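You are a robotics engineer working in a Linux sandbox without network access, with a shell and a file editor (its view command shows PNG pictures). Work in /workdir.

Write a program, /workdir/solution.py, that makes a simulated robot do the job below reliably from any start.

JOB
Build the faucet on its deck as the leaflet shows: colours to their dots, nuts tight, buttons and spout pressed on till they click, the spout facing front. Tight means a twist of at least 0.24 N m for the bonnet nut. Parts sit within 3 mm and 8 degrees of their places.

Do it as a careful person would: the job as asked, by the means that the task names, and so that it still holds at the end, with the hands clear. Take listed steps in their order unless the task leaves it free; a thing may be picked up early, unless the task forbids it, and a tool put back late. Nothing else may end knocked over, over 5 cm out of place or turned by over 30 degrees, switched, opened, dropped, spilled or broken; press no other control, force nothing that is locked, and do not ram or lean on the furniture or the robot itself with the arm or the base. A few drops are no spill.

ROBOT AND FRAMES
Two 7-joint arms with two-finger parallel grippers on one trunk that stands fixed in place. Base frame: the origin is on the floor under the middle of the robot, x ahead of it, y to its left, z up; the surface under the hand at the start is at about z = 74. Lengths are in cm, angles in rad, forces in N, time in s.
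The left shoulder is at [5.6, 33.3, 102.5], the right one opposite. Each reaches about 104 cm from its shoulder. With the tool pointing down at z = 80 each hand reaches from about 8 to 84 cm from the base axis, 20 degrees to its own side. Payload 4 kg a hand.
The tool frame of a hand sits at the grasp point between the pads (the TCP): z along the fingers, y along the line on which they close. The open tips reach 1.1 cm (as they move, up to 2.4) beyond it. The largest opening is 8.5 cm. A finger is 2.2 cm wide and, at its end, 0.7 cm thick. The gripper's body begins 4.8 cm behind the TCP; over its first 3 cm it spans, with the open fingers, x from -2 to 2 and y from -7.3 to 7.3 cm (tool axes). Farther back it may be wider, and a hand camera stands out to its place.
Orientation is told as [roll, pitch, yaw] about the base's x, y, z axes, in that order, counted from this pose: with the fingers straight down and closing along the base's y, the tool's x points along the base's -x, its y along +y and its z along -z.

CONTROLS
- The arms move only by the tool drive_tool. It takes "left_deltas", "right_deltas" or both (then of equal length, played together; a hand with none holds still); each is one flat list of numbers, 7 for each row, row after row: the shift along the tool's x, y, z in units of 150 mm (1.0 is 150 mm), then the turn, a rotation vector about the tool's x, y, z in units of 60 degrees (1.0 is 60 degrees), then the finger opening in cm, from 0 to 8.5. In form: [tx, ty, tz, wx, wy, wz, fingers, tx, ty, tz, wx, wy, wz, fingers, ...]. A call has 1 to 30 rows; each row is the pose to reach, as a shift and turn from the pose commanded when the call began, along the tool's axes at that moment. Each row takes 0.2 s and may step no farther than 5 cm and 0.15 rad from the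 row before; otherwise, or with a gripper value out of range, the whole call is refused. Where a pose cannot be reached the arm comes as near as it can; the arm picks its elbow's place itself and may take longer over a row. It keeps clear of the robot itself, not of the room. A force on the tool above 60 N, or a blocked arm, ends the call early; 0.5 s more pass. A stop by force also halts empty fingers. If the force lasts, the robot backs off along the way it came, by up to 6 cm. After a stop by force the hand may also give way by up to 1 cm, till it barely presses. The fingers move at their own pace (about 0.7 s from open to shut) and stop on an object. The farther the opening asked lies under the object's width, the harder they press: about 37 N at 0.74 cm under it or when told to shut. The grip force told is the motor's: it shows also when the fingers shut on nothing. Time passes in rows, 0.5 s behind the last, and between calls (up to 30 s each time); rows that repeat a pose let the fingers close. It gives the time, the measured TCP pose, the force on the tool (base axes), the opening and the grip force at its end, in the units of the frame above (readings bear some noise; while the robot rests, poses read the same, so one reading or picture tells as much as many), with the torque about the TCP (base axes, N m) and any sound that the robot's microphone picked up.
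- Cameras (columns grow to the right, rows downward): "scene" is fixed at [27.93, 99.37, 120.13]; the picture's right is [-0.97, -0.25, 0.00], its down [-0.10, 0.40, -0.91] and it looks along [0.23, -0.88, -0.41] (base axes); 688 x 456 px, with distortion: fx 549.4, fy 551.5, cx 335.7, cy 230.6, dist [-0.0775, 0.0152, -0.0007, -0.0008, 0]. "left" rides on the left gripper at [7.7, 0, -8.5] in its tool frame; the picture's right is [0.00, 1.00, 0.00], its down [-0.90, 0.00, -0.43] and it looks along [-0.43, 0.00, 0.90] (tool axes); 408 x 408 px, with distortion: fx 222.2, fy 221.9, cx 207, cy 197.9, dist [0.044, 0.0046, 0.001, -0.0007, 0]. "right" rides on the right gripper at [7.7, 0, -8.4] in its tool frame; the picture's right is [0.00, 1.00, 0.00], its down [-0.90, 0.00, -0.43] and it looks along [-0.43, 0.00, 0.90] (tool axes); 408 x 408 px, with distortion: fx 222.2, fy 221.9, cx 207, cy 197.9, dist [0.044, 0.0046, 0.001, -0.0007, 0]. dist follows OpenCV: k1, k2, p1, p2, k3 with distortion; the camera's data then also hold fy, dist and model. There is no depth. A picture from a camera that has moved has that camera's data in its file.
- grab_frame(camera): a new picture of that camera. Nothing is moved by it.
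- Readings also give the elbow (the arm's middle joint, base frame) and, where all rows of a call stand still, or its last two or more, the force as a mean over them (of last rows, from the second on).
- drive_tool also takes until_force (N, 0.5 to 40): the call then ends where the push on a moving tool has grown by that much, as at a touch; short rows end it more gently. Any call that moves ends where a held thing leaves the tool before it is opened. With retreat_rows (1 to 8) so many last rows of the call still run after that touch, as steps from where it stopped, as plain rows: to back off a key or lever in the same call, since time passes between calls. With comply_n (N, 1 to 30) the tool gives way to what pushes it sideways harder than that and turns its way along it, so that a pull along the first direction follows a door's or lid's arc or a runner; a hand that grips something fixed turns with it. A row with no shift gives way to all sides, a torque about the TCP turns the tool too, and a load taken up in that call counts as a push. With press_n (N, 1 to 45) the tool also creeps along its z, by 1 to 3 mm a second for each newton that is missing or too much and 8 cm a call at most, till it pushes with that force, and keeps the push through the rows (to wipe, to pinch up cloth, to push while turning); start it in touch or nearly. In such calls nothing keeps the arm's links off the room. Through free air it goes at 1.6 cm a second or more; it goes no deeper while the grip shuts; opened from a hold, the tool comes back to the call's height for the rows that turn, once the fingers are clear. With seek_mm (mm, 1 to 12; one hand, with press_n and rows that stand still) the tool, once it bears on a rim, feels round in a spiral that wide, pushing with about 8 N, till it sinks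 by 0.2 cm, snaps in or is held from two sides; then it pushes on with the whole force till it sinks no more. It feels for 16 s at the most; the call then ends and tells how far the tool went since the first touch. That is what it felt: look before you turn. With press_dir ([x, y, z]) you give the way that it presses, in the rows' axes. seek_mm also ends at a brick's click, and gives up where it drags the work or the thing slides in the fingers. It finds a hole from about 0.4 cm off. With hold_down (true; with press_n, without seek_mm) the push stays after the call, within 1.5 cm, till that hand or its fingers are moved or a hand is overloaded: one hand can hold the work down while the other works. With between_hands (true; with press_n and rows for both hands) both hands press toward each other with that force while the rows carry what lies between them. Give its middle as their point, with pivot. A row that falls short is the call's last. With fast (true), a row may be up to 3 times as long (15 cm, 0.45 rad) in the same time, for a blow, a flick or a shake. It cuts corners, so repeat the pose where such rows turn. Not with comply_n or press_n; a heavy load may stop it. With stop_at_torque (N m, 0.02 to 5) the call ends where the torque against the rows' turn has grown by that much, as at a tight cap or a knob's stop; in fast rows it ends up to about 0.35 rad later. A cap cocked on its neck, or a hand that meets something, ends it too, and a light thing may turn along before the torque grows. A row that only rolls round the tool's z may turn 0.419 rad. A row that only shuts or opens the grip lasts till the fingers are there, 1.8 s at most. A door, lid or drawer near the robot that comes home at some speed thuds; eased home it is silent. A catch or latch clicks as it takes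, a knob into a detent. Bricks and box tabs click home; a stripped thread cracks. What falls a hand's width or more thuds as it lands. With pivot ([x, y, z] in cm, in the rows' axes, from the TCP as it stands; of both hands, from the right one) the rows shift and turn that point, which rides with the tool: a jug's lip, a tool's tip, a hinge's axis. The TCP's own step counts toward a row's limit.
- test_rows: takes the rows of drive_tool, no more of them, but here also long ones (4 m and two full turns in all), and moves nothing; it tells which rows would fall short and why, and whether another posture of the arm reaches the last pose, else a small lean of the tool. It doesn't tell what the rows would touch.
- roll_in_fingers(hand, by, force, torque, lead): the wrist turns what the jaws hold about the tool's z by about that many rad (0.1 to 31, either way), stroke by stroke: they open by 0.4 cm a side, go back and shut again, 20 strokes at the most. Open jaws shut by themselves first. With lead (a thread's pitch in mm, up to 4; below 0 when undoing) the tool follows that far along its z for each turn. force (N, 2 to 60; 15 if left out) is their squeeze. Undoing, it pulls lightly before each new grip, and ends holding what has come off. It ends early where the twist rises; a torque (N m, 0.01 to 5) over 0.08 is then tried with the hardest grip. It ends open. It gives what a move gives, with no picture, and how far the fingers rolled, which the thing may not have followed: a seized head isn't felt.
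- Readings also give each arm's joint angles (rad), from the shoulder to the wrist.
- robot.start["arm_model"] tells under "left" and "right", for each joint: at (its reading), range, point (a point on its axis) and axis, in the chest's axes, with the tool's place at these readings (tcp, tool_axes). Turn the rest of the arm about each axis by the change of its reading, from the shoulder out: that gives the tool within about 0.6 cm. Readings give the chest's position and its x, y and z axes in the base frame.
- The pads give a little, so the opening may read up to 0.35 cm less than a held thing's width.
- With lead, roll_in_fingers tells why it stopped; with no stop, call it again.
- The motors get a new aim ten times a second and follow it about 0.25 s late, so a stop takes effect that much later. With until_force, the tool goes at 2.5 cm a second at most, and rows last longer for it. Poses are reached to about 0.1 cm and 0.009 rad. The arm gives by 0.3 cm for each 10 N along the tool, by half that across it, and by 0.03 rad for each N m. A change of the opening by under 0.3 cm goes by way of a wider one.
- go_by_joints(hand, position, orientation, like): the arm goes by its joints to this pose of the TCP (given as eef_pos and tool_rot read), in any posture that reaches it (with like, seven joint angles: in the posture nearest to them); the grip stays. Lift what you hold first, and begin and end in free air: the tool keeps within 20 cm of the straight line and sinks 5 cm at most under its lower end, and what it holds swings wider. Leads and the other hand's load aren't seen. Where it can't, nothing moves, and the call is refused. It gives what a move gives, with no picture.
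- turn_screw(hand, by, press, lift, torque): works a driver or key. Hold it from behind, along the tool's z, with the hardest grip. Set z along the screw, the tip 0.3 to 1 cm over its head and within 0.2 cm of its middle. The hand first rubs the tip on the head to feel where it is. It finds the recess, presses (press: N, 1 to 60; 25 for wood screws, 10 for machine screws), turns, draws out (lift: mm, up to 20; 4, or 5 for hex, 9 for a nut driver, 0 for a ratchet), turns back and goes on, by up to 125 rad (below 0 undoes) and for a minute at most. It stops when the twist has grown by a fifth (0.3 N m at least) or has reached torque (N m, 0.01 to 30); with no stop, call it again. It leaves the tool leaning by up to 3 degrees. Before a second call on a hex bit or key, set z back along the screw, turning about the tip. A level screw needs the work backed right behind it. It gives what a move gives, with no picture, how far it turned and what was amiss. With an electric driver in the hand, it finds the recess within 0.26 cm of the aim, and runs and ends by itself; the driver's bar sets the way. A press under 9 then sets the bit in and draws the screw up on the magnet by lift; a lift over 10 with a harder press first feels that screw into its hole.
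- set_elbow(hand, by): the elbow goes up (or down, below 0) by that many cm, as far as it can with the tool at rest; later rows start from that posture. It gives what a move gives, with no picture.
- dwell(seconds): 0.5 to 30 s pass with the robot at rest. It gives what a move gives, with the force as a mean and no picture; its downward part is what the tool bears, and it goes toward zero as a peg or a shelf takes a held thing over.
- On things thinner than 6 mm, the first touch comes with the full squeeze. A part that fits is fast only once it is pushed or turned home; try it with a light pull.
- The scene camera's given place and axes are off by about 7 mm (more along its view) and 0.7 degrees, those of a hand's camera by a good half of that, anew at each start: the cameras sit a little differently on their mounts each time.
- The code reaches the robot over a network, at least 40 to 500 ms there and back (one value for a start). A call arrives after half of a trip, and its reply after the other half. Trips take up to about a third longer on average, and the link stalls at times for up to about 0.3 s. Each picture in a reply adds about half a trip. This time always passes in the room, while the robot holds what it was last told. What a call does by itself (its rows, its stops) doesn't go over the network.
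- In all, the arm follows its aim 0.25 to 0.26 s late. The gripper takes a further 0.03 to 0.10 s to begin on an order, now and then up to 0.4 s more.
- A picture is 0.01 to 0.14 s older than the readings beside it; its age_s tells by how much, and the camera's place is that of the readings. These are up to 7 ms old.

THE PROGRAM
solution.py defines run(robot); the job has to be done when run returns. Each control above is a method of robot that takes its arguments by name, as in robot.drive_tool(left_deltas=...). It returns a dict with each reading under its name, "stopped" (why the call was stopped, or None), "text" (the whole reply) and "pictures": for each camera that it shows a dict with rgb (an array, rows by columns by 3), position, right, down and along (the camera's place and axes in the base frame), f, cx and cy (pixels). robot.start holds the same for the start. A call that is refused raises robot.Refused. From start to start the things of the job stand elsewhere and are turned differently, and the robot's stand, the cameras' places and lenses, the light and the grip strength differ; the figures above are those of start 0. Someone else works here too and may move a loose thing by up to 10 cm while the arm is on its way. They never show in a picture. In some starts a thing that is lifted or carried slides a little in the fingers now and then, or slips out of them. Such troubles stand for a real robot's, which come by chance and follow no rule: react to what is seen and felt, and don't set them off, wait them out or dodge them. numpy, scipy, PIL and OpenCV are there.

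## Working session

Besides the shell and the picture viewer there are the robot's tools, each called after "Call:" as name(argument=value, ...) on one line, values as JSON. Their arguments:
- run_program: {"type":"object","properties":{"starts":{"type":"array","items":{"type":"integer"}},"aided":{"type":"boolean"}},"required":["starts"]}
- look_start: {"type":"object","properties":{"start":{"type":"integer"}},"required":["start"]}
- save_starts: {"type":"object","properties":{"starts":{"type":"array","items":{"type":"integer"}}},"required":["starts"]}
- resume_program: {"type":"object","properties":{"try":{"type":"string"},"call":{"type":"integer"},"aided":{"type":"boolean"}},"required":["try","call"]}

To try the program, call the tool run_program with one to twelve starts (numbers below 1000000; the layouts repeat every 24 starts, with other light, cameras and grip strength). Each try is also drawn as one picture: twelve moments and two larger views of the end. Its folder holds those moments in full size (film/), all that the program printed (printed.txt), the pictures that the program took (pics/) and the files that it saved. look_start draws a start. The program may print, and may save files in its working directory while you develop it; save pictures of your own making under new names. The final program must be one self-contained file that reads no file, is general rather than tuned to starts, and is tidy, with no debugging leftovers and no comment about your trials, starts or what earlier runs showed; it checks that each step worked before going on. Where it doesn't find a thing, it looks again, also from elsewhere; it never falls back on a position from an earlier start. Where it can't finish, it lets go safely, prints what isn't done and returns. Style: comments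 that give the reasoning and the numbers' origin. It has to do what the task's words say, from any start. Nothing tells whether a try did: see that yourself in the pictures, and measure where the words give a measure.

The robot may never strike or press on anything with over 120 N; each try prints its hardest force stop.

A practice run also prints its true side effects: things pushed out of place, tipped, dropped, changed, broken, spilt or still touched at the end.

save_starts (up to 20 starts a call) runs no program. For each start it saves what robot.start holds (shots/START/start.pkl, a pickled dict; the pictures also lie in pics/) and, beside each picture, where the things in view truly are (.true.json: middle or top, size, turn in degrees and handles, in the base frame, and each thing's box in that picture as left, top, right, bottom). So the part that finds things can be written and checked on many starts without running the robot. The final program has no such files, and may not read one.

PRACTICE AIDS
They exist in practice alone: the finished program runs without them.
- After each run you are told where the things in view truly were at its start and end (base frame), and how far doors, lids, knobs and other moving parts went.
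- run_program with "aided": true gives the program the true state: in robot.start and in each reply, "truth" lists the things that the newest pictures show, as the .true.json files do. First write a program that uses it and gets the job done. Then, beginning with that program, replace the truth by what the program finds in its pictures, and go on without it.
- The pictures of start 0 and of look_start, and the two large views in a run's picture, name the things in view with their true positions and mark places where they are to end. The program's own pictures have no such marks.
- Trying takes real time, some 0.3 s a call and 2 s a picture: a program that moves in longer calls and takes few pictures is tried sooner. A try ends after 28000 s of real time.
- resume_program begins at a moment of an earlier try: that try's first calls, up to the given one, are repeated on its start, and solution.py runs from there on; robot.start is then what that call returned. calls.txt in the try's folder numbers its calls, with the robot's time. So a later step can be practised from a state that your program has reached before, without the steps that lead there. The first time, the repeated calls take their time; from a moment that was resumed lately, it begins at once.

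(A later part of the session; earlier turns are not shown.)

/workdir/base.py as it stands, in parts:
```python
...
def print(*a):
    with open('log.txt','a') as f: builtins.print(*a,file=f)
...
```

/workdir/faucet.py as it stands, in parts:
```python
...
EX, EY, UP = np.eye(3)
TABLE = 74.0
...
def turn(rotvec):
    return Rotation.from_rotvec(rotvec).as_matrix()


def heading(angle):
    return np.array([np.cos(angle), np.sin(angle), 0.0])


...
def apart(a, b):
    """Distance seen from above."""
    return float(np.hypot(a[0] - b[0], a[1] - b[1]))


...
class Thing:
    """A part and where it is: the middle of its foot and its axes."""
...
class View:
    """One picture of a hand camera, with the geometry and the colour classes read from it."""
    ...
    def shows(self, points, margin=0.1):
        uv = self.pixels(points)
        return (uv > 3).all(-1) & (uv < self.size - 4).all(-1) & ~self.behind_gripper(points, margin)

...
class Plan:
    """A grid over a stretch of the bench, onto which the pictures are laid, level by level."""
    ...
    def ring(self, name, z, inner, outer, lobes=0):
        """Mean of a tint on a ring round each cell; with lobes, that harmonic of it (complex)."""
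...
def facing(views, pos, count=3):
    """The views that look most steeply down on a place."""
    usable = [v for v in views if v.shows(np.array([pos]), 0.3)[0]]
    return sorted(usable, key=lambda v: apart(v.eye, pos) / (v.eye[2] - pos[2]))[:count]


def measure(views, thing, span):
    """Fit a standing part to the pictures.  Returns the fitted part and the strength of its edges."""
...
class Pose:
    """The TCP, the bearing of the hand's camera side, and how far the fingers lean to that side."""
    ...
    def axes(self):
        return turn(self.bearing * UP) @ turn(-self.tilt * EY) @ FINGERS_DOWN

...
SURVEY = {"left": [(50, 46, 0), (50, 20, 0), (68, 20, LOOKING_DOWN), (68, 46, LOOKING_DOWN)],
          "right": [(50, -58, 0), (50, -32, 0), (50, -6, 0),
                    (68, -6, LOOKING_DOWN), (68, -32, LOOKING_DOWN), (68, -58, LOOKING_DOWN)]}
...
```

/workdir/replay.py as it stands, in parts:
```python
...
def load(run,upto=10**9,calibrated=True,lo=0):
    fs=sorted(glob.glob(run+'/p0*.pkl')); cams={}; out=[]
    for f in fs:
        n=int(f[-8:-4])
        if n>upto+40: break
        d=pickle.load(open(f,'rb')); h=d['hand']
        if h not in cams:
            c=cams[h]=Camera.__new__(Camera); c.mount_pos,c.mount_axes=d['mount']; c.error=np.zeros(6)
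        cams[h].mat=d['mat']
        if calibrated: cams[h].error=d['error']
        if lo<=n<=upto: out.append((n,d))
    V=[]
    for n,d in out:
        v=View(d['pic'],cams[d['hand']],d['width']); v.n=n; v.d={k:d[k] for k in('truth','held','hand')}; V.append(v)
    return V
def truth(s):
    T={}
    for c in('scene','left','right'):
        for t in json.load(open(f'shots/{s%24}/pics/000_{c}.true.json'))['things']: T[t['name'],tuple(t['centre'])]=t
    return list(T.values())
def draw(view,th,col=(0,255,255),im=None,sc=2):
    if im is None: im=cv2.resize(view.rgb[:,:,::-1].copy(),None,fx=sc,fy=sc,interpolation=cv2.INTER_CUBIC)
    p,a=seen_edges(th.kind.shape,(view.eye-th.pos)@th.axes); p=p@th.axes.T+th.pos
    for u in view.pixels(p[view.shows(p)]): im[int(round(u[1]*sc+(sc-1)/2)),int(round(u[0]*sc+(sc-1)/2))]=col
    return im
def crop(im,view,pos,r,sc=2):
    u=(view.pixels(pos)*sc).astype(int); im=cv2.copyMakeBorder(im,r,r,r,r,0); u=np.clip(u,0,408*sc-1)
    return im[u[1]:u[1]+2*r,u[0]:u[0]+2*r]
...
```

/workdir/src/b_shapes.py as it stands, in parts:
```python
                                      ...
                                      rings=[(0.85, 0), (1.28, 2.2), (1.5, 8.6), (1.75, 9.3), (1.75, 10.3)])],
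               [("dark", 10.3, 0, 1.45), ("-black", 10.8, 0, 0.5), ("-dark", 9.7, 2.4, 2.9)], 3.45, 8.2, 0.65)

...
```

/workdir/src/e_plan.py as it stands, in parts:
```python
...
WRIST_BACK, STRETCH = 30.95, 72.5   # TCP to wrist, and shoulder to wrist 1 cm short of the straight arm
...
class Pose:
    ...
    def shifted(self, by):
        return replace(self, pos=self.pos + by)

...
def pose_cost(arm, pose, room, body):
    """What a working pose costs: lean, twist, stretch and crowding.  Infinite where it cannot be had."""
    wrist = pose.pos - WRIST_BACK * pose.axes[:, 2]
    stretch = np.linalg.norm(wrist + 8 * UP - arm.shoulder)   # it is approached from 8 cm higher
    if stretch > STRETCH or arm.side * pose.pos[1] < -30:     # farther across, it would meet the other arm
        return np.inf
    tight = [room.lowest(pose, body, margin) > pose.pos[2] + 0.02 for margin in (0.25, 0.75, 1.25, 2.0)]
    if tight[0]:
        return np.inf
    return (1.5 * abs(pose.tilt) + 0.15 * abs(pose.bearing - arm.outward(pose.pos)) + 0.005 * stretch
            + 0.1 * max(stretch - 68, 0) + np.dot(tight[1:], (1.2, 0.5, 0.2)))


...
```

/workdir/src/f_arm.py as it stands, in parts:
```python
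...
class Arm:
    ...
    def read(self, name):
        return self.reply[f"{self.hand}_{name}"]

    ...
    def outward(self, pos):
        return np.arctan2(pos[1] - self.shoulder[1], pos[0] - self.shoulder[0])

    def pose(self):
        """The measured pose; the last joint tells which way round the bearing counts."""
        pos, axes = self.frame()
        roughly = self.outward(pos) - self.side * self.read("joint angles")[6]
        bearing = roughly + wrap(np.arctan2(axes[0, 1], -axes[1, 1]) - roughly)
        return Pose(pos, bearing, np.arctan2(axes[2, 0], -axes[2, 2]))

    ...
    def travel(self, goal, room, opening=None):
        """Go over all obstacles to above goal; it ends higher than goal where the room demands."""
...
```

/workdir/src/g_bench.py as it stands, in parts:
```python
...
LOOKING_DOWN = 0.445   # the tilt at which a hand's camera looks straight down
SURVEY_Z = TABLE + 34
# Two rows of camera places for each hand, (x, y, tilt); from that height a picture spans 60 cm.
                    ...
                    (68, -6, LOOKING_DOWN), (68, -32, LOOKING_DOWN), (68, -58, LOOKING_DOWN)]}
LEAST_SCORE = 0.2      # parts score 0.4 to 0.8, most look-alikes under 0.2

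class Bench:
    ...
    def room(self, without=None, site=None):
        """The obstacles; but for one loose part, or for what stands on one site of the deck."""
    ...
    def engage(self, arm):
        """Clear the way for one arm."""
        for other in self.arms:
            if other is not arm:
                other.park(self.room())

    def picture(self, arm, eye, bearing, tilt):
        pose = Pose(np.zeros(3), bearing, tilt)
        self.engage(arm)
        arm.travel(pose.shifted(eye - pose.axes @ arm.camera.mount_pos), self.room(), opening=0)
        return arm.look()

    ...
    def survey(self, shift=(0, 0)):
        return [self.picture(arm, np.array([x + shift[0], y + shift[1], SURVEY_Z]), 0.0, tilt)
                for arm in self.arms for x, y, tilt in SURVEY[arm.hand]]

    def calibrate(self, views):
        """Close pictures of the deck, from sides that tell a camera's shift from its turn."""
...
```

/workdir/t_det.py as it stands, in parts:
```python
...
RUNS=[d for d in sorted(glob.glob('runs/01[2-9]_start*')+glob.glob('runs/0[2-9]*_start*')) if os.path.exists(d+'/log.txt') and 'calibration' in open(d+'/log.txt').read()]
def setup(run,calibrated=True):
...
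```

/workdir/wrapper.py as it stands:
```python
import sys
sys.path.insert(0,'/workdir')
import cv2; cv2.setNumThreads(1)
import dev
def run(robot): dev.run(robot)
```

View /workdir/v/a.png

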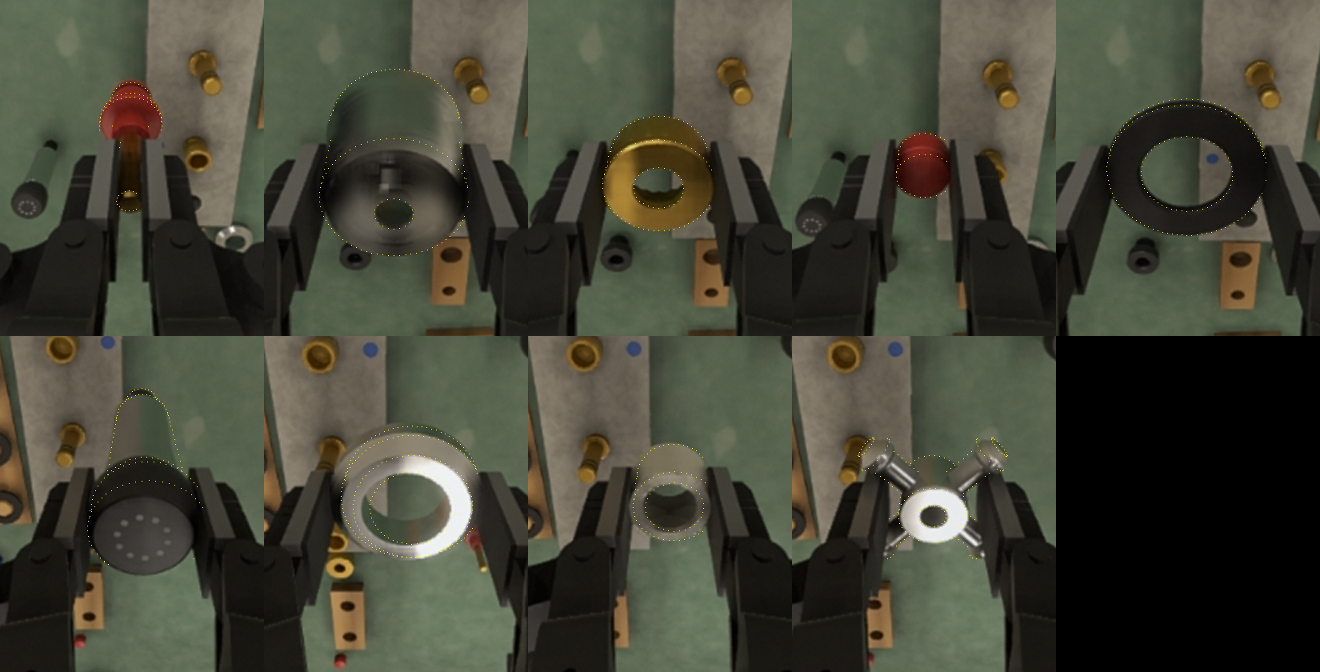

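```bash
cd /workdir; cat > t1.py <<'E'
from t_det import *
ims=[]
for run,name in (('runs/013_start4','side sprayer'),('runs/014_start20','side sprayer'),('runs/014_start21','side sprayer'),('runs/014_start16','side sprayer')):
    V,deck,T=setup(run); t=[t for t in T if t['name']==name][0]; c=np.array(t['centre'],float); th=Thing(SPRAYER,None,np.r_[c[:2],74],np.eye(3))
    vs=sorted(V[:10],key=lambda v:apart(v.eye,c))[:4]; row=[crop(draw(v,th),v,c,100) for v in vs]; ims.append(np.hstack(row))
    plan=Plan(V[:10],c-6,c+6.1); print(run,c,[round(float(plan.ring(n.lstrip('-'),74+z,a,b)[0][30,30]),2) for n,z,a,b in SPRAYER.zones])
cv2.imwrite('v/a.png',np.vstack(ims))
# extent of all things
P={}
for s in range(24):
    for t in truth(s): P.setdefault(t['name'],[]).append(t['centre'])
for k,v in P.items(): v=np.array(v); print(k,len(v),v.min(0),v.max(0))
E
python3 t1.py
```

```text
runs/013_start4 [ 47.4 -60.2  79.4] [0.24, 0.0, 0.0]
runs/014_start20 [ 33.1 -32.8  79.4] [0.0, 0.0, 0.0]
runs/014_start21 [ 70.  -34.6  79.4] [0.65, 0.0, 0.01]
runs/014_start16 [ 45.7 -33.8  79.4] [0.69, 0.0, 0.01]
faucet display deck 24 [ 54.7 -18.   78.7] [62.9  4.  78.7]
base gasket 72 [ 65.1 -30.8  75.6] [76.6 18.1 75.6]
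red cartridge 24 [ 38.5 -14.7  77.6] [82.7 60.5 77.6]
valve cover 48 [35.7 -7.6 76.3] [88.7 53.8 76.3]
cross handle 46 [ 32.3 -62.3  75. ] [ 91.5 -13.2  75. ]
blue cartridge 24 [ 36.8 -18.   77.6] [89.8 44.2 77.6]
spout flange 24 [ 36.  -53.3  74.7] [86.9 -4.4 74.7]
swivel bush 24 [ 42.2 -60.   75. ] [89.  -8.4 75. ]
sprayer collar 24 [ 34.6 -53.2  75.5] [88.2 -3.5 75.5]
side sprayer 24 [ 32.9 -71.5  79.4] [87.9 -5.9 79.4]
bonnet nut 25 [50.4 10.8 74.8] [77.8 37.8 74.8]
red index button 24 [56.9 19.9 74.7] [82.4 44.5 74.7]
blue index button 1 [51.7 31.6 74.7] [51.7 31.6 74.7]
```

View /workdir/v/a.png

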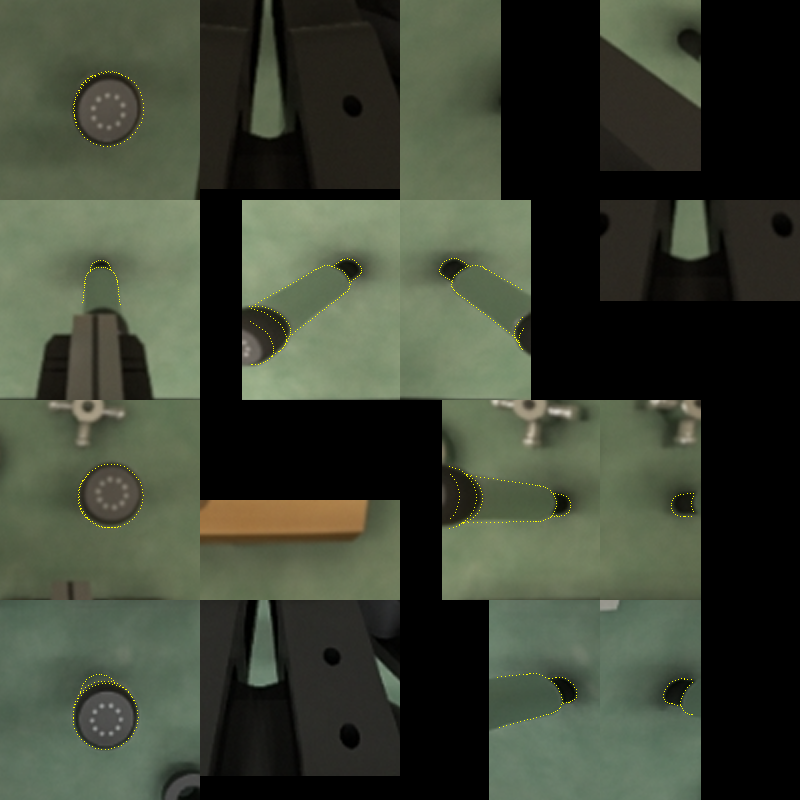

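```bash
cd /workdir; cat > t_cov.py <<'E'
from replay import *
V=load('runs/014_start13',30); v0=V[0]; cam=v0.camera; cam.error=np.zeros(6)
def mk(x,y,tilt,z=108):
    ax=Pose(np.zeros(3),0.0,tilt).axes@cam.mount_axes
    return View(dict(rgb=v0.rgb,f=222.2,cx=207,cy=198,position=[x,y,z],right=ax[:,0],down=ax[:,1],along=ax[:,2]),cam,0.0)
X,Y=np.meshgrid(np.arange(31,94,2.),np.arange(-73,63,2.),indexing='ij')
def cov(S):
    vs=[mk(*s) for s in S]; out=[]
    for z in (75,80,84.5):
        P=np.c_[X.ravel(),Y.ravel(),np.full(X.size,z)]
        n=sum(v.shows(P,0.5)&(np.hypot(*(P-v.eye)[:,:2].T)<1.0*(v.eye[2]-z)) for v in vs)
        out.append([round(float((n>=k).mean()),2) for k in (1,2,3)])
    print(len(S),out)
cov([s for h in SURVEY.values() for s in h])
L=0.445
ya=np.arange(-66,58,20.); yb=np.arange(-56,50,20.)
cov([(42,y,0.1) for y in ya]+[(57,y,0.25) for y in yb]+[(74,y,L) for y in ya])
cov([(44,y,0.0) for y in ya]+[(52,y,L) for y in yb]+[(72,y,L) for y in ya])
cov([(42,y,0.1,112) for y in ya]+[(57,y,0.25,112) for y in yb]+[(72,y,L,112) for y in ya])
cov([(42,y,0.1,112) for y in ya]+[(55,y,L,112) for y in yb]+[(72,y,L,112) for y in ya])
cov([(42,y,0.15,112) for y in ya]+[(58,y,0.15,112) for y in yb]+[(72,y,L,112) for y in ya])
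cov([(44,y,0.1,112) for y in ya]+[(56,y,0.3,112) for y in yb]+[(74,y,0.4,112) for y in ya])
E
python3 t_cov.py
```

```text
10 [[0.99, 0.76, 0.14], [0.92, 0.54, 0.0], [0.77, 0.31, 0.0]]
20 [[1.0, 0.99, 0.8], [1.0, 0.94, 0.51], [1.0, 0.82, 0.19]]
20 [[1.0, 0.99, 0.81], [1.0, 0.94, 0.53], [0.97, 0.81, 0.22]]
20 [[1.0, 1.0, 0.89], [1.0, 0.99, 0.75], [1.0, 0.93, 0.48]]
20 [[1.0, 1.0, 0.91], [1.0, 0.99, 0.77], [1.0, 0.93, 0.53]]
20 [[1.0, 1.0, 0.89], [1.0, 0.99, 0.75], [1.0, 0.93, 0.49]]
20 [[1.0, 1.0, 0.91], [1.0, 0.99, 0.77], [1.0, 0.94, 0.51]]
```

```bash
cd /workdir; cat > t2.py <<'E'
from t_det import *
K={k.name:k for k,c,n in KIT}; K['base gasket']=GASKET
out={}
for run in RUNS:
    V,deck,T=setup(run); S=V[:10]
    for t in T:
        nm=t['name']; col=None
        if nm.split()[0] in('red','blue'): col,nm=nm.split(' ',1)
        if nm not in K: continue
        k=K[nm]; c=np.array(t['centre'],float); fl=RACK_TOP if k is GASKET else TABLE
        plan=Plan(S,c-6,c+6.1); sh=[]
        for n,z,a,b in k.zones:
            if n=='cross': s=min(abs(plan.ring('grey',fl+z,a,b,4)[0][30,30])/0.17,1)
            else:
                s=float(plan.ring(n.lstrip('-').replace('own',col or ''),fl+z,a,b)[0][30,30]); s=1-s if n[0]=='-' else s
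            sh.append(s)
        th=Thing(k,col,np.r_[c[:2],fl],turn(np.radians(t['yaw'])*UP)); f,q=measure(facing(S,th.pos+k.height*UP),th,0.4)
        out.setdefault(k.name,[]).append((np.prod(sh)**(2/len(sh))*q,run[5:],c[:2],np.array(sh),round(q,2),round(apart(f.pos,c),2)))
for k,v in out.items():
    v.sort(key=lambda r:r[0]); print(k,len(v),'median',round(float(np.median([r[0] for r in v])),2),np.median([r[3] for r in v],0),'err90',np.percentile([r[5] for r in v],90).round(2))
    for r in v[:3]: print('    %.2f'%r[0],*r[1:])
E
time python3 t2.py
```

```text
gasket 45 median 0.57 [0.99 1.   0.97] err90 0.13
    0.38 012_start0 [65.1 13.9] [0.88 0.99 0.88] 0.46 0.12
    0.39 013_start6 [69.4 -4.1] [0.84 0.94 0.92] 0.48 0.03
    0.39 012_start0 [65.4  5.1] [0.88 1.   0.95] 0.44 0.12
cartridge 30 median 0.4 [0.89 1.   0.84 0.98] err90 0.26
    0.00 013_start6 [63.9 18.1] [0.94 1.   1.   0.97] 0.0 0.0
    0.10 013_start6 [42.3 17.4] [0.64 0.37 0.28 0.97] 0.41 0.53
    0.20 014_start17 [65.  14.3] [0.83 0.45 0.4  0.98] 0.52 0.08
valve cover 30 median 0.41 [0.99 0.99 1.  ] err90 0.33
    0.27 013_start6 [51.3 34.1] [0.8  0.97 0.96] 0.33 0.42
    0.29 013_start6 [78.4 22.8] [0.8  0.96 0.95] 0.35 0.62
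    0.36 014_start23 [57.8 43.3] [0.98 0.98 1.  ] 0.37 0.16
cross handle 30 median 0.43 [1. 1. 1.] err90 0.37
    0.34 013_start7 [ 68.3 -37.7] [1.   1.   0.81] 0.39 0.16
    0.35 012_start19 [ 68.1 -22. ] [0.94 1.   1.  ] 0.36 0.52
    0.37 014_start21 [ 77.1 -33.9] [1. 1. 1.] 0.37 0.1
spout flange 15 median 0.48 [0.88 0.96 1.  ] err90 0.25
    0.39 012_start19 [ 73.8 -13.1] [0.72 1.   1.  ] 0.49 0.32
    0.42 013_start6 [ 62.9 -32.7] [0.99 0.59 0.99] 0.6 0.03
    0.45 014_start23 [ 61.8 -44.4] [0.87 0.68 0.93] 0.67 0.12
swivel bush 15 median 0.7 [0.97 1.   1.  ] err90 0.28
    0.25 012_start19 [ 78.6 -26.7] [0.39 0.76 0.97] 0.57 0.38
    0.42 012_start0 [ 68.9 -15.9] [0.48 0.93 0.98] 0.73 0.45
    0.64 014_start22 [ 89.  -27.6] [0.99 1.   0.98] 0.66 0.06
sprayer collar 15 median 0.42 [0.92 0.81 1.  ] err90 0.32
    0.24 014_start18 [49.  -3.5] [0.75 0.41 1.  ] 0.52 0.19
    0.26 014_start20 [ 67.7 -17.6] [0.52 0.79 1.  ] 0.46 0.05
    0.30 012_start19 [ 88.2 -22.2] [0.78 0.8  0.98] 0.42 0.52
side sprayer 15 median 0.45 [0.8  1.   0.99] err90 0.32
    0.00 014_start15 [ 87.9 -38.7] [0.93 1.   0.99] 0.0 0.0
    0.00 014_start20 [ 33.1 -32.8] [0. 1. 1.] 0.0 0.0
    0.25 013_start4 [ 47.4 -60.2] [0.24 1.   1.  ] 0.65 0.07
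bonnet nut 20 median 0.71 [1. 1. 1.] err90 0.24
    0.36 013_start6 [66.8 24.9] [0.94 0.91 0.53] 0.62 0.62
    0.38 014_start13 [60.9 32. ] [0.35 1.   0.99] 0.77 0.11
    0.50 013_start4 [63.6 10.8] [0.7  1.   0.83] 0.73 0.23
index button 17 median 0.6 [1. 1. 1.] err90 0.4
    0.35 013_start6 [70.2 19.9] [0.82 0.93 1.  ] 0.42 0.47
    0.50 013_start4 [51.7 31.6] [0.96 0.97 1.  ] 0.52 0.4
    0.53 014_start22 [67.2 41.9] [1. 1. 1.] 0.53 0.15
real	0m30.652s
user	0m30.046s
sys	0m0.944s
```

```bash
cd /workdir; python3 - <<'E'
import re
def sub(f,a,b,n=1):
    s=open(f).read(); assert s.count(a)>=1,(f,a); open(f,'w').write(s.replace(a,b))
g='src/g_bench.py'
s=open(g).read()
i=s.index('SURVEY_Z ='); j=s.index('LEAST_SCORE')
s=s[:i]+'''SURVEY_Z = TABLE + 37
# Three staggered rows of camera places, (x, tilt, ys): every spot shows in two pictures at least,
# though the fingers hide a wedge of each.
SURVEY = [(43, 0.1, range(-66, 58, 20)), (56, 0.35, range(-56, 50, 20)), (73, LOOKING_DOWN, range(-66, 58, 20))]
'''+s[j:]
open(g,'w').write(s)
sub(g,'''        pose = Pose(np.zeros(3), bearing, tilt)
        self.engage(arm)
        arm.travel(pose.shifted(eye - pose.axes @ arm.camera.mount_pos), self.room(), opening=0)
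''','''        """A picture from eye, or from as near to it as the arm reaches."""
        pose = Pose(np.zeros(3), bearing, tilt)
        pose = pose.shifted(eye - pose.axes @ arm.camera.mount_pos)
        while arm.stretch(pose) > STRETCH - 2:
            pose = pose.shifted(-heading(arm.outward(pose.pos)))
        self.engage(arm)
        arm.travel(pose, self.room(), opening=0)
''')
sub(g,'''        return [self.picture(arm, np.array([x + shift[0], y + shift[1], SURVEY_Z]), 0.0, tilt)
                for arm in self.arms for x, y, tilt in SURVEY[arm.hand]]
''','''        return [self.picture(arm, np.array([x + shift[0], y + shift[1], SURVEY_Z]), 0.0, tilt)
                for arm in self.arms for row, (x, tilt, ys) in enumerate(SURVEY)
                for y in ys[::arm.side * (1 if row % 2 else -1)] if y * arm.side > 0]
''')
sub('src/f_arm.py','''    def pose(self):
''','''    def stretch(self, pose):
        """The distance from the shoulder to the wrist in a pose."""
        return np.linalg.norm(pose.pos - WRIST_BACK * pose.axes[:, 2] - self.shoulder)

    def pose(self):
''')
sub('src/e_plan.py','''    wrist = pose.pos - WRIST_BACK * pose.axes[:, 2]
    stretch = np.linalg.norm(wrist + 8 * UP - arm.shoulder)   # it is approached from 8 cm higher
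''','''    stretch = arm.stretch(pose.shifted(8 * UP))               # it is approached from 8 cm higher
''')
sub('src/b_shapes.py','''[("dark", 10.3, 0, 1.45), ("-black", 10.8, 0, 0.5), ("-dark", 9.7, 2.4, 2.9)]''','''[("grey", 10.6, 0, 1.2), ("dark", 10.0, 1.3, 1.6), ("-black", 10.8, 0, 0.5), ("-dark", 9.7, 2.4, 2.9)]''')
sub('replay.py','''        if n>upto+40: break
''','''        if n>upto+250: break
''')
E
sh build.sh; python3 t2.py 2>&1 | grep -A3 -E "sprayer|cartridge"; cp wrapper.py solution.py
```

```text
cartridge 30 median 0.42 [0.89 1.   0.84 0.99] err90 0.13
    0.00 013_start6 [63.9 18.1] [0.97 1.   1.   0.93] 0.0 0.0
    0.20 014_start17 [65.  14.3] [0.83 0.45 0.4  0.98] 0.52 0.08
    0.30 014_start23 [43.4 17.9] [0.84 0.94 0.63 0.94] 0.44 0.07
--
sprayer collar 15 median 0.44 [0.99 0.83 1.  ] err90 0.14
    0.24 014_start18 [49.  -3.5] [0.75 0.41 1.  ] 0.52 0.19
    0.26 014_start20 [ 67.7 -17.6] [0.52 0.79 1.  ] 0.46 0.05
    0.33 013_start3 [ 69.4 -31.5] [0.99 0.62 0.91] 0.49 0.06
side sprayer 15 median 0.53 [1.   0.97 1.   0.99] err90 0.12
    0.00 014_start15 [ 87.9 -38.7] [1.   0.99 1.   0.99] 0.0 0.0
    0.00 014_start20 [ 33.1 -32.8] [ 0. -0.  1.  1.] 0.0 0.0
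    0.43 013_start3 [ 72.9 -14.8] [1.   0.97 1.   0.96] 0.44 0.04
```

Call:
run_program(starts=[25,26,29,32,33,34,35,36,38,44], aided=true)

```text
start 25: the program ran to its end; ended at 1007 s after 397 calls; force stops 0; side effects: none; picture: runs/015_start25/film.png
truly, at the start (base frame, cm): faucet display deck middle [60.4, 3.5, 78.7], turned -89.0 degrees; base gasket middle [74.8, 11.2, 75.6], turned -94.0 degrees; base gasket middle [74.2, 2.4, 75.6], turned -94.0 degrees; base gasket middle [73.5, -6.4, 75.6], turned -94.0 degrees; red cartridge middle [78.2, 20.9, 77.6], turned -115.0 degrees; valve cover middle [75.1, 34.0, 76.3], turned -61.0 degrees; cross handle middle [91.5, -28.8, 75.0], turned -122.0 degrees; blue cartridge middle [45.4, -0.7, 77.6], turned 74.0 degrees; valve cover middle [42.2, 26.7, 76.3], turned -94.0 degrees; cross handle middle [77.5, -31.4, 75.0], turned -120.0 degrees; spout flange middle [71.8, -17.8, 74.7], turned 79.0 degrees; swivel bush middle [46.7, -29.8, 75.0], turned -161.0 degrees; sprayer collar middle [48.2, -17.7, 75.5], turned 35.0 degrees; side sprayer middle [49.3, -10.4, 79.4], turned -83.0 degrees; bonnet nut middle [70.5, 21.8, 74.8], turned 127.0 degrees; red index button middle [77.7, 40.3, 74.7], turned -28.0 degrees
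truly, at the end (base frame, cm): faucet display deck middle [60.4, 3.5, 78.7], turned -89.0 degrees; base gasket middle [60.2, 17.7, 77.6], turned -107.0 degrees; base gasket middle [60.4, -2.6, 77.6], turned -119.0 degrees; base gasket middle [60.4, 7.6, 77.6], turned -78.0 degrees; valve cover middle [60.4, -2.6, 80.1], turned -95.0 degrees; cross handle middle [91.5, -29.1, 75.0], turned -120.0 degrees; blue cartridge middle [60.5, -2.6, 81.8], turned 49.0 degrees; valve cover middle [60.3, 17.8, 80.1], turned -99.0 degrees; cross handle middle [60.3, 17.7, 83.5], turned -89.0 degrees; spout flange middle [60.3, 7.5, 78.5], turned 118.0 degrees; swivel bush middle [60.4, 7.5, 79.2], turned -114.0 degrees; sprayer collar middle [60.5, -11.3, 77.1], turned 37.0 degrees; side sprayer middle [60.6, -11.3, 81.6], turned -88.0 degrees; red index button middle [60.3, 17.7, 85.2], turned -94.0 degrees; blue index button middle [60.5, -2.6, 85.2], turned 107.0 degrees; gooseneck spout middle [56.0, 7.6, 87.3], turned -91.0 degrees

start 26: the program ran to its end; ended at 1174 s after 428 calls; force stops 0; side effects: none; picture: runs/015_start26/film.png
truly, at the start (base frame, cm): faucet display deck middle [57.5, -8.5, 78.7], turned -90.0 degrees; base gasket middle [70.9, 2.5, 75.6], turned -89.0 degrees; base gasket middle [71.0, -6.3, 75.6], turned -89.0 degrees; base gasket middle [71.2, -15.1, 75.6], turned -89.0 degrees; red cartridge middle [67.9, 22.1, 77.6], turned -73.0 degrees; valve cover middle [47.4, 26.0, 76.3], turned -158.0 degrees; cross handle middle [73.1, -39.4, 75.0], turned 121.0 degrees; blue cartridge middle [51.2, 36.6, 77.6], turned -141.0 degrees; valve cover middle [75.3, 18.7, 76.3], turned 131.0 degrees; cross handle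 middle [87.0, -37.6, 75.0], turned -107.0 degrees; spout flange middle [44.6, -27.9, 74.7], turned 21.0 degrees; swivel bush middle [70.9, -25.6, 75.0], turned 110.0 degrees; sprayer collar middle [63.7, -34.6, 75.5], turned -115.0 degrees; side sprayer middle [43.4, -11.3, 79.4], turned 23.0 degrees; bonnet nut middle [61.3, 26.9, 74.8], turned 67.0 degrees; red index button middle [69.2, 33.6, 74.7], turned -42.0 degrees
truly, at the end (base frame, cm): faucet display deck middle [57.5, -8.5, 78.7], turned -90.0 degrees; base gasket middle [57.5, -4.4, 77.6], turned -82.0 degrees; base gasket middle [57.5, 5.7, 77.6], turned -83.0 degrees; valve cover middle [57.6, 5.6, 80.1], turned -176.0 degrees; cross handle middle [57.5, 5.7, 83.5], turned -180.0 degrees; blue cartridge middle [57.5, -14.7, 81.8], turned 172.0 degrees; valve cover middle [57.4, -14.6, 80.1], turned 99.0 degrees; cross handle middle [86.9, -38.0, 75.0], turned -104.0 degrees; spout flange middle [57.5, -4.4, 78.5], turned 59.0 degrees; swivel bush middle [57.5, -4.5, 79.2], turned 148.0 degrees; sprayer collar middle [57.5, -23.3, 77.1], turned -58.0 degrees; side sprayer middle [57.5, -23.3, 81.6], turned -56.0 degrees; red index button middle [57.5, 5.7, 85.2], turned -71.0 degrees; blue index button middle [57.5, -14.7, 85.2], turned 39.0 degrees; gooseneck spout middle [53.2, -4.6, 87.3], turned -88.0 degrees; sprayer holder middle [55.0, -38.5, 75.0], turned -90.0 degrees

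start 29: the program ran to its end; ended at 1221 s after 440 calls; force stops 0; side effects: none; picture: runs/015_start29/film.png
truly, at the start (base frame, cm): faucet display deck middle [57.7, -8.2, 78.7], turned -86.0 degrees; base gasket middle [71.0, -3.3, 75.6], turned -89.0 degrees; base gasket middle [71.1, -12.1, 75.6], turned -89.0 degrees; base gasket middle [71.2, -20.9, 75.6], turned -89.0 degrees; red cartridge middle [72.9, 37.9, 77.6], turned -163.0 degrees; valve cover middle [38.5, 18.5, 76.3], turned -39.0 degrees; cross handle middle [42.0, -30.7, 75.0], turned -79.0 degrees; blue cartridge middle [69.5, 5.5, 77.6], turned 13.0 degrees; valve cover middle [75.1, 26.8, 76.3], turned 76.0 degrees; cross handle middle [89.1, -38.6, 75.0], turned -108.0 degrees; spout flange middle [65.7, -33.5, 74.7], turned -121.0 degrees; swivel bush middle [63.2, -59.9, 75.0], turned -2.0 degrees; sprayer collar middle [87.8, -48.3, 75.5], turned 0.0 degrees; side sprayer middle [75.2, -40.4, 79.4], turned -28.0 degrees; bonnet nut middle [72.4, 18.8, 74.8], turned 123.0 degrees; red index button middle [68.1, 34.7, 74.7], turned 82.0 degrees
truly, at the end (base frame, cm): faucet display deck middle [57.7, -8.2, 78.7], turned -86.0 degrees; base gasket middle [57.4, -4.3, 77.6], turned -93.0 degrees; base gasket middle [56.7, 5.9, 77.6], turned -94.0 degrees; valve cover middle [56.8, 5.9, 80.1], turned -43.0 degrees; cross handle middle [56.7, 6.0, 83.5], turned 4.0 degrees; blue cartridge middle [58.1, -14.4, 81.8], turned -5.0 degrees; valve cover middle [58.1, -14.4, 80.1], turned 39.0 degrees; cross handle middle [89.3, -39.0, 75.0], turned -108.0 degrees; spout flange middle [57.4, -4.1, 78.5], turned -91.0 degrees; swivel bush middle [57.4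, -4.2, 79.2], turned 88.0 degrees; sprayer collar middle [58.7, -23.0, 77.1], turned 67.0 degrees; side sprayer middle [58.7, -23.0, 81.6], turned -11.0 degrees; red index button middle [56.7, 6.0, 85.2], turned 50.0 degrees; blue index button middle [58.1, -14.4, 85.2], turned 34.0 degrees; gooseneck spout middle [53.1, -4.5, 87.3], turned -86.0 degrees; sprayer holder middle [55.0, -38.5, 75.0], turned -90.0 degrees

start 32: the program ran to its end; ended at 1012 s after 393 calls; force stops 0; side effects: none; picture: runs/015_start32/film.png
truly, at the start (base frame, cm): faucet display deck middle [58.5, -10.4, 78.7], turned -91.0 degrees; base gasket middle [72.0, -2.8, 75.6], turned -87.0 degrees; base gasket middle [72.5, -11.6, 75.6], turned -87.0 degrees; base gasket middle [73.0, -20.4, 75.6], turned -87.0 degrees; red cartridge middle [72.9, 8.2, 77.6], turned -60.0 degrees; valve cover middle [77.5, 40.3, 76.3], turned -12.0 degrees; cross handle middle [57.0, -61.3, 75.0], turned 114.0 degrees; blue cartridge middle [40.4, 11.2, 77.6], turned 64.0 degrees; valve cover middle [79.3, 17.8, 76.3], turned 167.0 degrees; cross handle middle [66.2, -39.9, 75.0], turned 86.0 degrees; spout flange middle [40.1, -9.2, 74.7], turned -83.0 degrees; swivel bush middle [42.7, -20.5, 75.0], turned 148.0 degrees; sprayer collar middle [83.6, -50.0, 75.5], turned 174.0 degrees; side sprayer middle [79.8, -41.2, 79.4], turned -53.0 degrees; bonnet nut middle [65.6, 25.0, 74.8], turned -74.0 degrees; red index button middle [57.2, 33.6, 74.7], turned 65.0 degrees
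truly, at the end (base frame, cm): faucet display deck middle [58.5, -10.4, 78.7], turned -91.0 degrees; base gasket middle [58.5, -6.4, 77.6], turned -78.0 degrees; valve cover middle [58.6, 3.8, 80.1], turned -46.0 degrees; cross handle middle [58.5, -16.6, 83.5], turned -90.0 degrees; valve cover middle [58.5, -16.5, 80.1], turned 165.0 degrees; cross handle middle [58.7, 3.8, 83.5], turned 179.0 degrees; spout flange middle [58.6, -6.4, 78.5], turned -75.0 degrees; swivel bush middle [58.6, -6.4, 79.2], turned 171.0 degrees; sprayer collar middle [58.4, -25.2, 77.1], turned -125.0 degrees; side sprayer middle [58.4, -25.3, 81.6], turned -39.0 degrees; red index button middle [58.7, 3.8, 85.2], turned 36.0 degrees; blue index button middle [58.5, -16.6, 85.2], turned 105.0 degrees; gooseneck spout middle [54.2, -6.5, 87.3], turned -89.0 degrees; sprayer holder middle [55.0, -38.5, 75.0], turned -90.0 degrees; spout holder middle [64.4, -51.5, 76.3], turned -97.0 degrees; cartridge holder middle [55.0, 21.5, 74.8], turned -90.0 degrees

start 33: the program ran to its end; ended at 539 s after 160 calls; force stops 0; side effects: none; picture: runs/015_start33/film.png
truly, at the start (base frame, cm): faucet display deck middle [56.5, -6.2, 78.7], turned -93.0 degrees; base gasket middle [71.1, -0.2, 75.6], turned -87.0 degrees; base gasket middle [71.5, -9.0, 75.6], turned -87.0 degrees; base gasket middle [72.0, -17.8, 75.6], turned -87.0 degrees; red cartridge middle [82.7, 35.0, 77.6], turned -27.0 degrees; valve cover middle [71.9, 44.7, 76.3], turned 167.0 degrees; cross handle middle [69.5, -32.2, 75.0], turned 87.0 degrees; blue cartridge middle [44.9, -18.0, 77.6], turned -180.0 degrees; valve cover middle [73.6, 25.7, 76.3], turned -24.0 degrees; cross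 handle middle [33.8, -28.5, 75.0], turned -156.0 degrees; spout flange middle [76.8, -41.0, 74.7], turned 113.0 degrees; swivel bush middle [62.6, -43.3, 75.0], turned 107.0 degrees; sprayer collar middle [45.3, -26.0, 75.5], turned -164.0 degrees; side sprayer middle [48.7, -47.9, 79.4], turned -121.0 degrees; bonnet nut middle [63.8, 25.2, 74.8], turned 87.0 degrees; red index button middle [57.8, 33.3, 74.7], turned -36.0 degrees
truly, at the end (base frame, cm): faucet display deck middle [56.5, -6.2, 78.7], turned -93.0 degrees; base gasket middle [56.3, -12.4, 77.6], turned -91.0 degrees; base gasket middle [56.7, -2.2, 77.6], turned -75.0 degrees; base gasket middle [57.1, 8.0, 77.6], turned -95.0 degrees; red cartridge middle [57.2, 8.0, 81.8], turned -55.0 degrees; cross handle middle [69.5, -32.2, 75.0], turned 87.0 degrees; blue cartridge middle [44.9, -18.0, 77.6], turned -180.0 degrees; cross handle middle [33.8, -28.5, 75.0], turned -156.0 degrees; spout flange middle [76.8, -41.0, 74.7], turned 113.0 degrees; swivel bush middle [62.6, -43.3, 75.0], turned 107.0 degrees; sprayer collar middle [45.3, -26.0, 75.5], turned -164.0 degrees; side sprayer middle [48.7, -47.9, 79.4], turned -121.0 degrees; bonnet nut middle [57.2, 8.0, 80.4], turned 55.0 degrees; red index button middle [57.8, 33.3, 74.7], turned -36.0 degrees; bonnet nut middle [68.3, 7.7, 74.8], turned -109.0 degrees; blue index button middle [53.2, 35.9, 74.7], turned 74.0 degrees
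CRASH

start 34: the program ran to its end; ended at 1007 s after 398 calls; force stops 0; side effects: none; picture: runs/015_start34/film.png
truly, at the start (base frame, cm): faucet display deck middle [58.3, -8.0, 78.7], turned -89.0 degrees; base gasket middle [69.9, -0.3, 75.6], turned -92.0 degrees; base gasket middle [69.6, -9.0, 75.6], turned -92.0 degrees; base gasket middle [69.2, -17.8, 75.6], turned -92.0 degrees; red cartridge middle [81.8, 30.1, 77.6], turned -2.0 degrees; valve cover middle [70.9, 10.9, 76.3], turned 162.0 degrees; cross handle middle [67.8, -33.2, 75.0], turned 109.0 degrees; blue cartridge middle [48.4, 30.2, 77.6], turned 148.0 degrees; valve cover middle [44.5, 13.3, 76.3], turned -156.0 degrees; cross handle middle [68.4, -43.2, 75.0], turned -113.0 degrees; spout flange middle [86.9, -39.1, 74.7], turned 92.0 degrees; swivel bush middle [80.0, -40.1, 75.0], turned -113.0 degrees; sprayer collar middle [60.2, -36.8, 75.5], turned -88.0 degrees; side sprayer middle [46.0, -20.3, 79.4], turned 159.0 degrees; bonnet nut middle [72.0, 21.7, 74.8], turned 163.0 degrees; red index button middle [74.6, 28.7, 74.7], turned 58.0 degrees
truly, at the end (base frame, cm): faucet display deck middle [58.3, -8.0, 78.7], turned -89.0 degrees; base gasket middle [58.4, -14.1, 77.6], turned -84.0 degrees; base gasket middle [58.3, -4.0, 77.6], turned -83.0 degrees; base gasket middle [58.0, 6.2, 77.6], turned -68.0 degrees; valve cover middle [58.5, -14.1, 80.1], turned 139.0 degrees; cross handle middle [58.1, 6.2, 83.5], turned -179.0 degrees; valve cover middle [58.0, 6.3, 80.1], turned -156.0 degrees; cross handle middle [58.4, -14.2, 83.5], turned -89.0 degrees; spout flange middle [58.3, -3.9, 78.5], turned 172.0 degrees; swivel bush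 middle [58.3, -3.9, 79.2], turned -45.0 degrees; sprayer collar middle [58.6, -22.9, 77.1], turned -15.0 degrees; side sprayer middle [58.5, -22.9, 81.6], turned 152.0 degrees; red index button middle [58.1, 6.2, 85.2], turned 20.0 degrees; blue index button middle [58.4, -14.2, 85.2], turned 32.0 degrees; gooseneck spout middle [53.9, -4.1, 87.3], turned -88.0 degrees; spout holder middle [56.6, -53.1, 76.3], turned -72.0 degrees

start 35: the program ran to its end; ended at 986 s after 416 calls; force stops 0; side effects: none; picture: runs/015_start35/film.png
truly, at the start (base frame, cm): faucet display deck middle [61.0, -11.3, 78.7], turned -90.0 degrees; base gasket middle [75.9, -0.8, 75.6], turned -97.0 degrees; base gasket middle [74.9, -9.6, 75.6], turned -97.0 degrees; base gasket middle [73.9, -18.3, 75.6], turned -97.0 degrees; red cartridge middle [52.2, -14.7, 77.6], turned 108.0 degrees; valve cover middle [42.6, 4.8, 76.3], turned -95.0 degrees; cross handle middle [83.4, -43.8, 75.0], turned 79.0 degrees; blue cartridge middle [88.2, 14.9, 77.6], turned -24.0 degrees; valve cover middle [59.1, 28.3, 76.3], turned -11.0 degrees; cross handle middle [49.5, -52.4, 75.0], turned -123.0 degrees; spout flange middle [74.3, -36.5, 74.7], turned 165.0 degrees; swivel bush middle [75.6, -43.7, 75.0], turned 47.0 degrees; sprayer collar middle [68.8, -49.8, 75.5], turned 73.0 degrees; side sprayer middle [49.7, -35.2, 79.4], turned 98.0 degrees; bonnet nut middle [75.1, 20.6, 74.8], turned 86.0 degrees; red index button middle [70.1, 30.3, 74.7], turned -100.0 degrees
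truly, at the end (base frame, cm): faucet display deck middle [61.0, -11.3, 78.7], turned -90.0 degrees; base gasket middle [61.0, -17.5, 77.6], turned -104.0 degrees; base gasket middle [61.0, -7.3, 77.6], turned -90.0 degrees; base gasket middle [61.1, 2.9, 77.6], turned -59.0 degrees; valve cover middle [61.2, 2.9, 80.1], turned -86.0 degrees; cross handle middle [61.0, -17.5, 83.5], turned 89.0 degrees; valve cover middle [61.0, -17.6, 80.1], turned -49.0 degrees; cross handle middle [61.1, 2.9, 83.5], turned -91.0 degrees; spout flange middle [61.1, -7.3, 78.5], turned -152.0 degrees; swivel bush middle [61.1, -7.2, 79.2], turned 142.0 degrees; sprayer collar middle [61.0, -26.0, 77.1], turned 138.0 degrees; side sprayer middle [61.0, -25.9, 81.6], turned 108.0 degrees; red index button middle [61.1, 2.9, 85.2], turned -126.0 degrees; blue index button middle [61.0, -17.5, 85.2], turned -22.0 degrees; gooseneck spout middle [56.7, -7.2, 87.3], turned -91.0 degrees; sprayer holder middle [60.0, -43.5, 75.0], turned -90.0 degrees

start 36: the program ran to its end; ended at 1302 s after 522 calls; force stops 0; side effects: none; picture: runs/015_start36/film.png
truly, at the start (base frame, cm): faucet display deck middle [59.7, -10.3, 78.7], turned -89.0 degrees; base gasket middle [70.4, -5.0, 75.6], turned -85.0 degrees; base gasket middle [71.1, -13.8, 75.6], turned -85.0 degrees; base gasket middle [71.8, -22.6, 75.6], turned -85.0 degrees; red cartridge middle [42.2, 9.7, 77.6], turned 52.0 degrees; valve cover middle [83.6, 33.0, 76.3], turned 101.0 degrees; cross handle middle [70.0, -34.8, 75.0], turned -115.0 degrees; blue cartridge middle [68.8, 11.7, 77.6], turned -15.0 degrees; valve cover middle [43.6, 25.6, 76.3], turned 142.0 degrees; cross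 handle middle [84.0, -37.3, 75.0], turned -85.0 degrees; spout flange middle [38.9, -39.1, 74.7], turned -178.0 degrees; swivel bush middle [77.7, -45.8, 75.0], turned -112.0 degrees; sprayer collar middle [58.9, -50.1, 75.5], turned 121.0 degrees; side sprayer middle [87.2, -50.1, 79.4], turned 170.0 degrees; bonnet nut middle [74.4, 24.0, 74.8], turned 74.0 degrees; red index button middle [76.9, 38.1, 74.7], turned -117.0 degrees
truly, at the end (base frame, cm): faucet display deck middle [59.7, -10.2, 78.7], turned -89.0 degrees; base gasket middle [59.7, -6.2, 77.6], turned -76.0 degrees; base gasket middle [59.5, 3.9, 77.6], turned -13.0 degrees; valve cover middle [59.9, -16.4, 80.1], turned 59.0 degrees; cross handle middle [59.7, 4.0, 83.5], turned -90.0 degrees; blue cartridge middle [59.8, -16.4, 81.8], turned -38.0 degrees; valve cover middle [59.5, 4.1, 80.1], turned 128.0 degrees; cross handle middle [84.6, -37.5, 75.0], turned -85.0 degrees; spout flange middle [59.8, -6.2, 78.5], turned -124.0 degrees; swivel bush middle [59.8, -6.2, 79.2], turned -54.0 degrees; sprayer collar middle [58.3, -25.1, 78.8], turned -83.0 degrees; side sprayer middle [46.3, -32.2, 75.5], turned -105.0 degrees; red index button middle [59.6, 4.0, 85.2], turned -149.0 degrees; blue index button middle [59.8, -16.4, 85.2], turned 44.0 degrees; gooseneck spout middle [55.4, -6.3, 87.3], turned -89.0 degrees; sprayer holder middle [60.0, -38.5, 75.0], turned -90.0 degrees

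start 38: the program ran to its end; ended at 1000 s after 375 calls; force stops 0; side effects: none; picture: runs/015_start38/film.png
truly, at the start (base frame, cm): faucet display deck middle [58.3, -18.0, 78.7], turned -91.0 degrees; base gasket middle [69.8, -13.2, 75.6], turned -90.0 degrees; base gasket middle [69.8, -22.0, 75.6], turned -90.0 degrees; base gasket middle [69.9, -30.8, 75.6], turned -90.0 degrees; red cartridge middle [72.0, 7.7, 77.6], turned -61.0 degrees; valve cover middle [35.7, -7.6, 76.3], turned -90.0 degrees; cross handle middle [34.5, -46.2, 75.0], turned -38.0 degrees; blue cartridge middle [43.1, -10.3, 77.6], turned 19.0 degrees; valve cover middle [81.8, 15.8, 76.3], turned -94.0 degrees; cross handle middle [70.2, -46.3, 75.0], turned 12.0 degrees; spout flange middle [81.1, -46.0, 74.7], turned -121.0 degrees; swivel bush middle [73.8, -37.9, 75.0], turned 155.0 degrees; sprayer collar middle [46.4, -24.4, 75.5], turned -8.0 degrees; side sprayer middle [69.9, -71.5, 79.4], turned 92.0 degrees; bonnet nut middle [65.8, 11.5, 74.8], turned 111.0 degrees; red index button middle [69.1, 23.0, 74.7], turned 81.0 degrees
truly, at the end (base frame, cm): faucet display deck middle [58.3, -18.0, 78.7], turned -91.0 degrees; base gasket middle [58.3, -14.0, 77.6], turned -87.0 degrees; valve cover middle [58.6, -3.9, 80.1], turned -87.0 degrees; blue cartridge middle [58.2, -24.2, 81.8], turned 16.0 degrees; valve cover middle [58.1, -24.2, 80.1], turned -129.0 degrees; cross handle middle [58.2, -24.2, 83.5], turned 89.0 degrees; swivel bush middle [58.4, -14.1, 79.2], turned -151.0 degrees; sprayer collar middle [58.0, -32.9, 77.1], turned -34.0 degrees; side sprayer middle [57.9, -32.9, 81.6], turned 123.0 degrees; gooseneck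 spout middle [54.0, -13.9, 87.3], turned -91.0 degrees; sprayer holder middle [55.0, -48.5, 75.0], turned -90.0 degrees; spout holder middle [76.0, -61.0, 76.3], turned -66.0 degrees

start 44: the program ran to its end; ended at 1065 s after 396 calls; force stops 0; side effects: none; picture: runs/015_start44/film.png
truly, at the start (base frame, cm): faucet display deck middle [55.7, -2.7, 78.7], turned -87.0 degrees; base gasket middle [68.9, 8.4, 75.6], turned -93.0 degrees; base gasket middle [68.4, -0.4, 75.6], turned -93.0 degrees; base gasket middle [68.0, -9.1, 75.6], turned -93.0 degrees; red cartridge middle [46.9, 36.2, 77.6], turned -108.0 degrees; valve cover middle [83.8, 36.1, 76.3], turned 63.0 degrees; cross handle middle [72.8, -37.2, 75.0], turned -146.0 degrees; blue cartridge middle [36.8, 10.6, 77.6], turned -177.0 degrees; valve cover middle [71.2, 26.9, 76.3], turned -75.0 degrees; cross handle middle [51.8, -47.4, 75.0], turned 157.0 degrees; spout flange middle [63.4, -28.9, 74.7], turned 121.0 degrees; swivel bush middle [63.1, -39.1, 75.0], turned 15.0 degrees; sprayer collar middle [67.7, -17.5, 75.5], turned -21.0 degrees; side sprayer middle [33.2, -32.8, 79.4], turned -139.0 degrees; bonnet nut middle [71.0, 16.4, 74.8], turned 86.0 degrees; red index button middle [59.9, 31.5, 74.7], turned 81.0 degrees
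truly, at the end (base frame, cm): faucet display deck middle [55.7, -2.7, 78.7], turned -87.0 degrees; base gasket middle [55.1, 11.5, 77.6], turned -96.0 degrees; base gasket middle [55.5, 1.4, 77.6], turned -94.0 degrees; valve cover middle [55.9, -8.9, 80.1], turned 21.0 degrees; cross handle middle [56.0, -8.9, 83.5], turned -86.0 degrees; valve cover middle [55.2, 11.5, 80.1], turned -93.0 degrees; cross handle middle [55.0, 11.5, 83.5], turned -177.0 degrees; spout flange middle [55.6, 1.4, 78.5], turned 166.0 degrees; swivel bush middle [55.6, 1.3, 79.2], turned 73.0 degrees; sprayer collar middle [56.4, -17.5, 77.1], turned 18.0 degrees; side sprayer middle [56.5, -17.5, 81.6], turned -123.0 degrees; red index button middle [55.1, 11.5, 85.2], turned 58.0 degrees; blue index button middle [56.0, -8.9, 85.2], turned -43.0 degrees; gooseneck spout middle [51.2, 1.1, 87.3], turned -88.0 degrees; sprayer holder middle [55.0, -33.5, 75.0], turned -90.0 degrees; number four tile middle [48.0, -78.4, 78.2], turned -90.0 degrees
```

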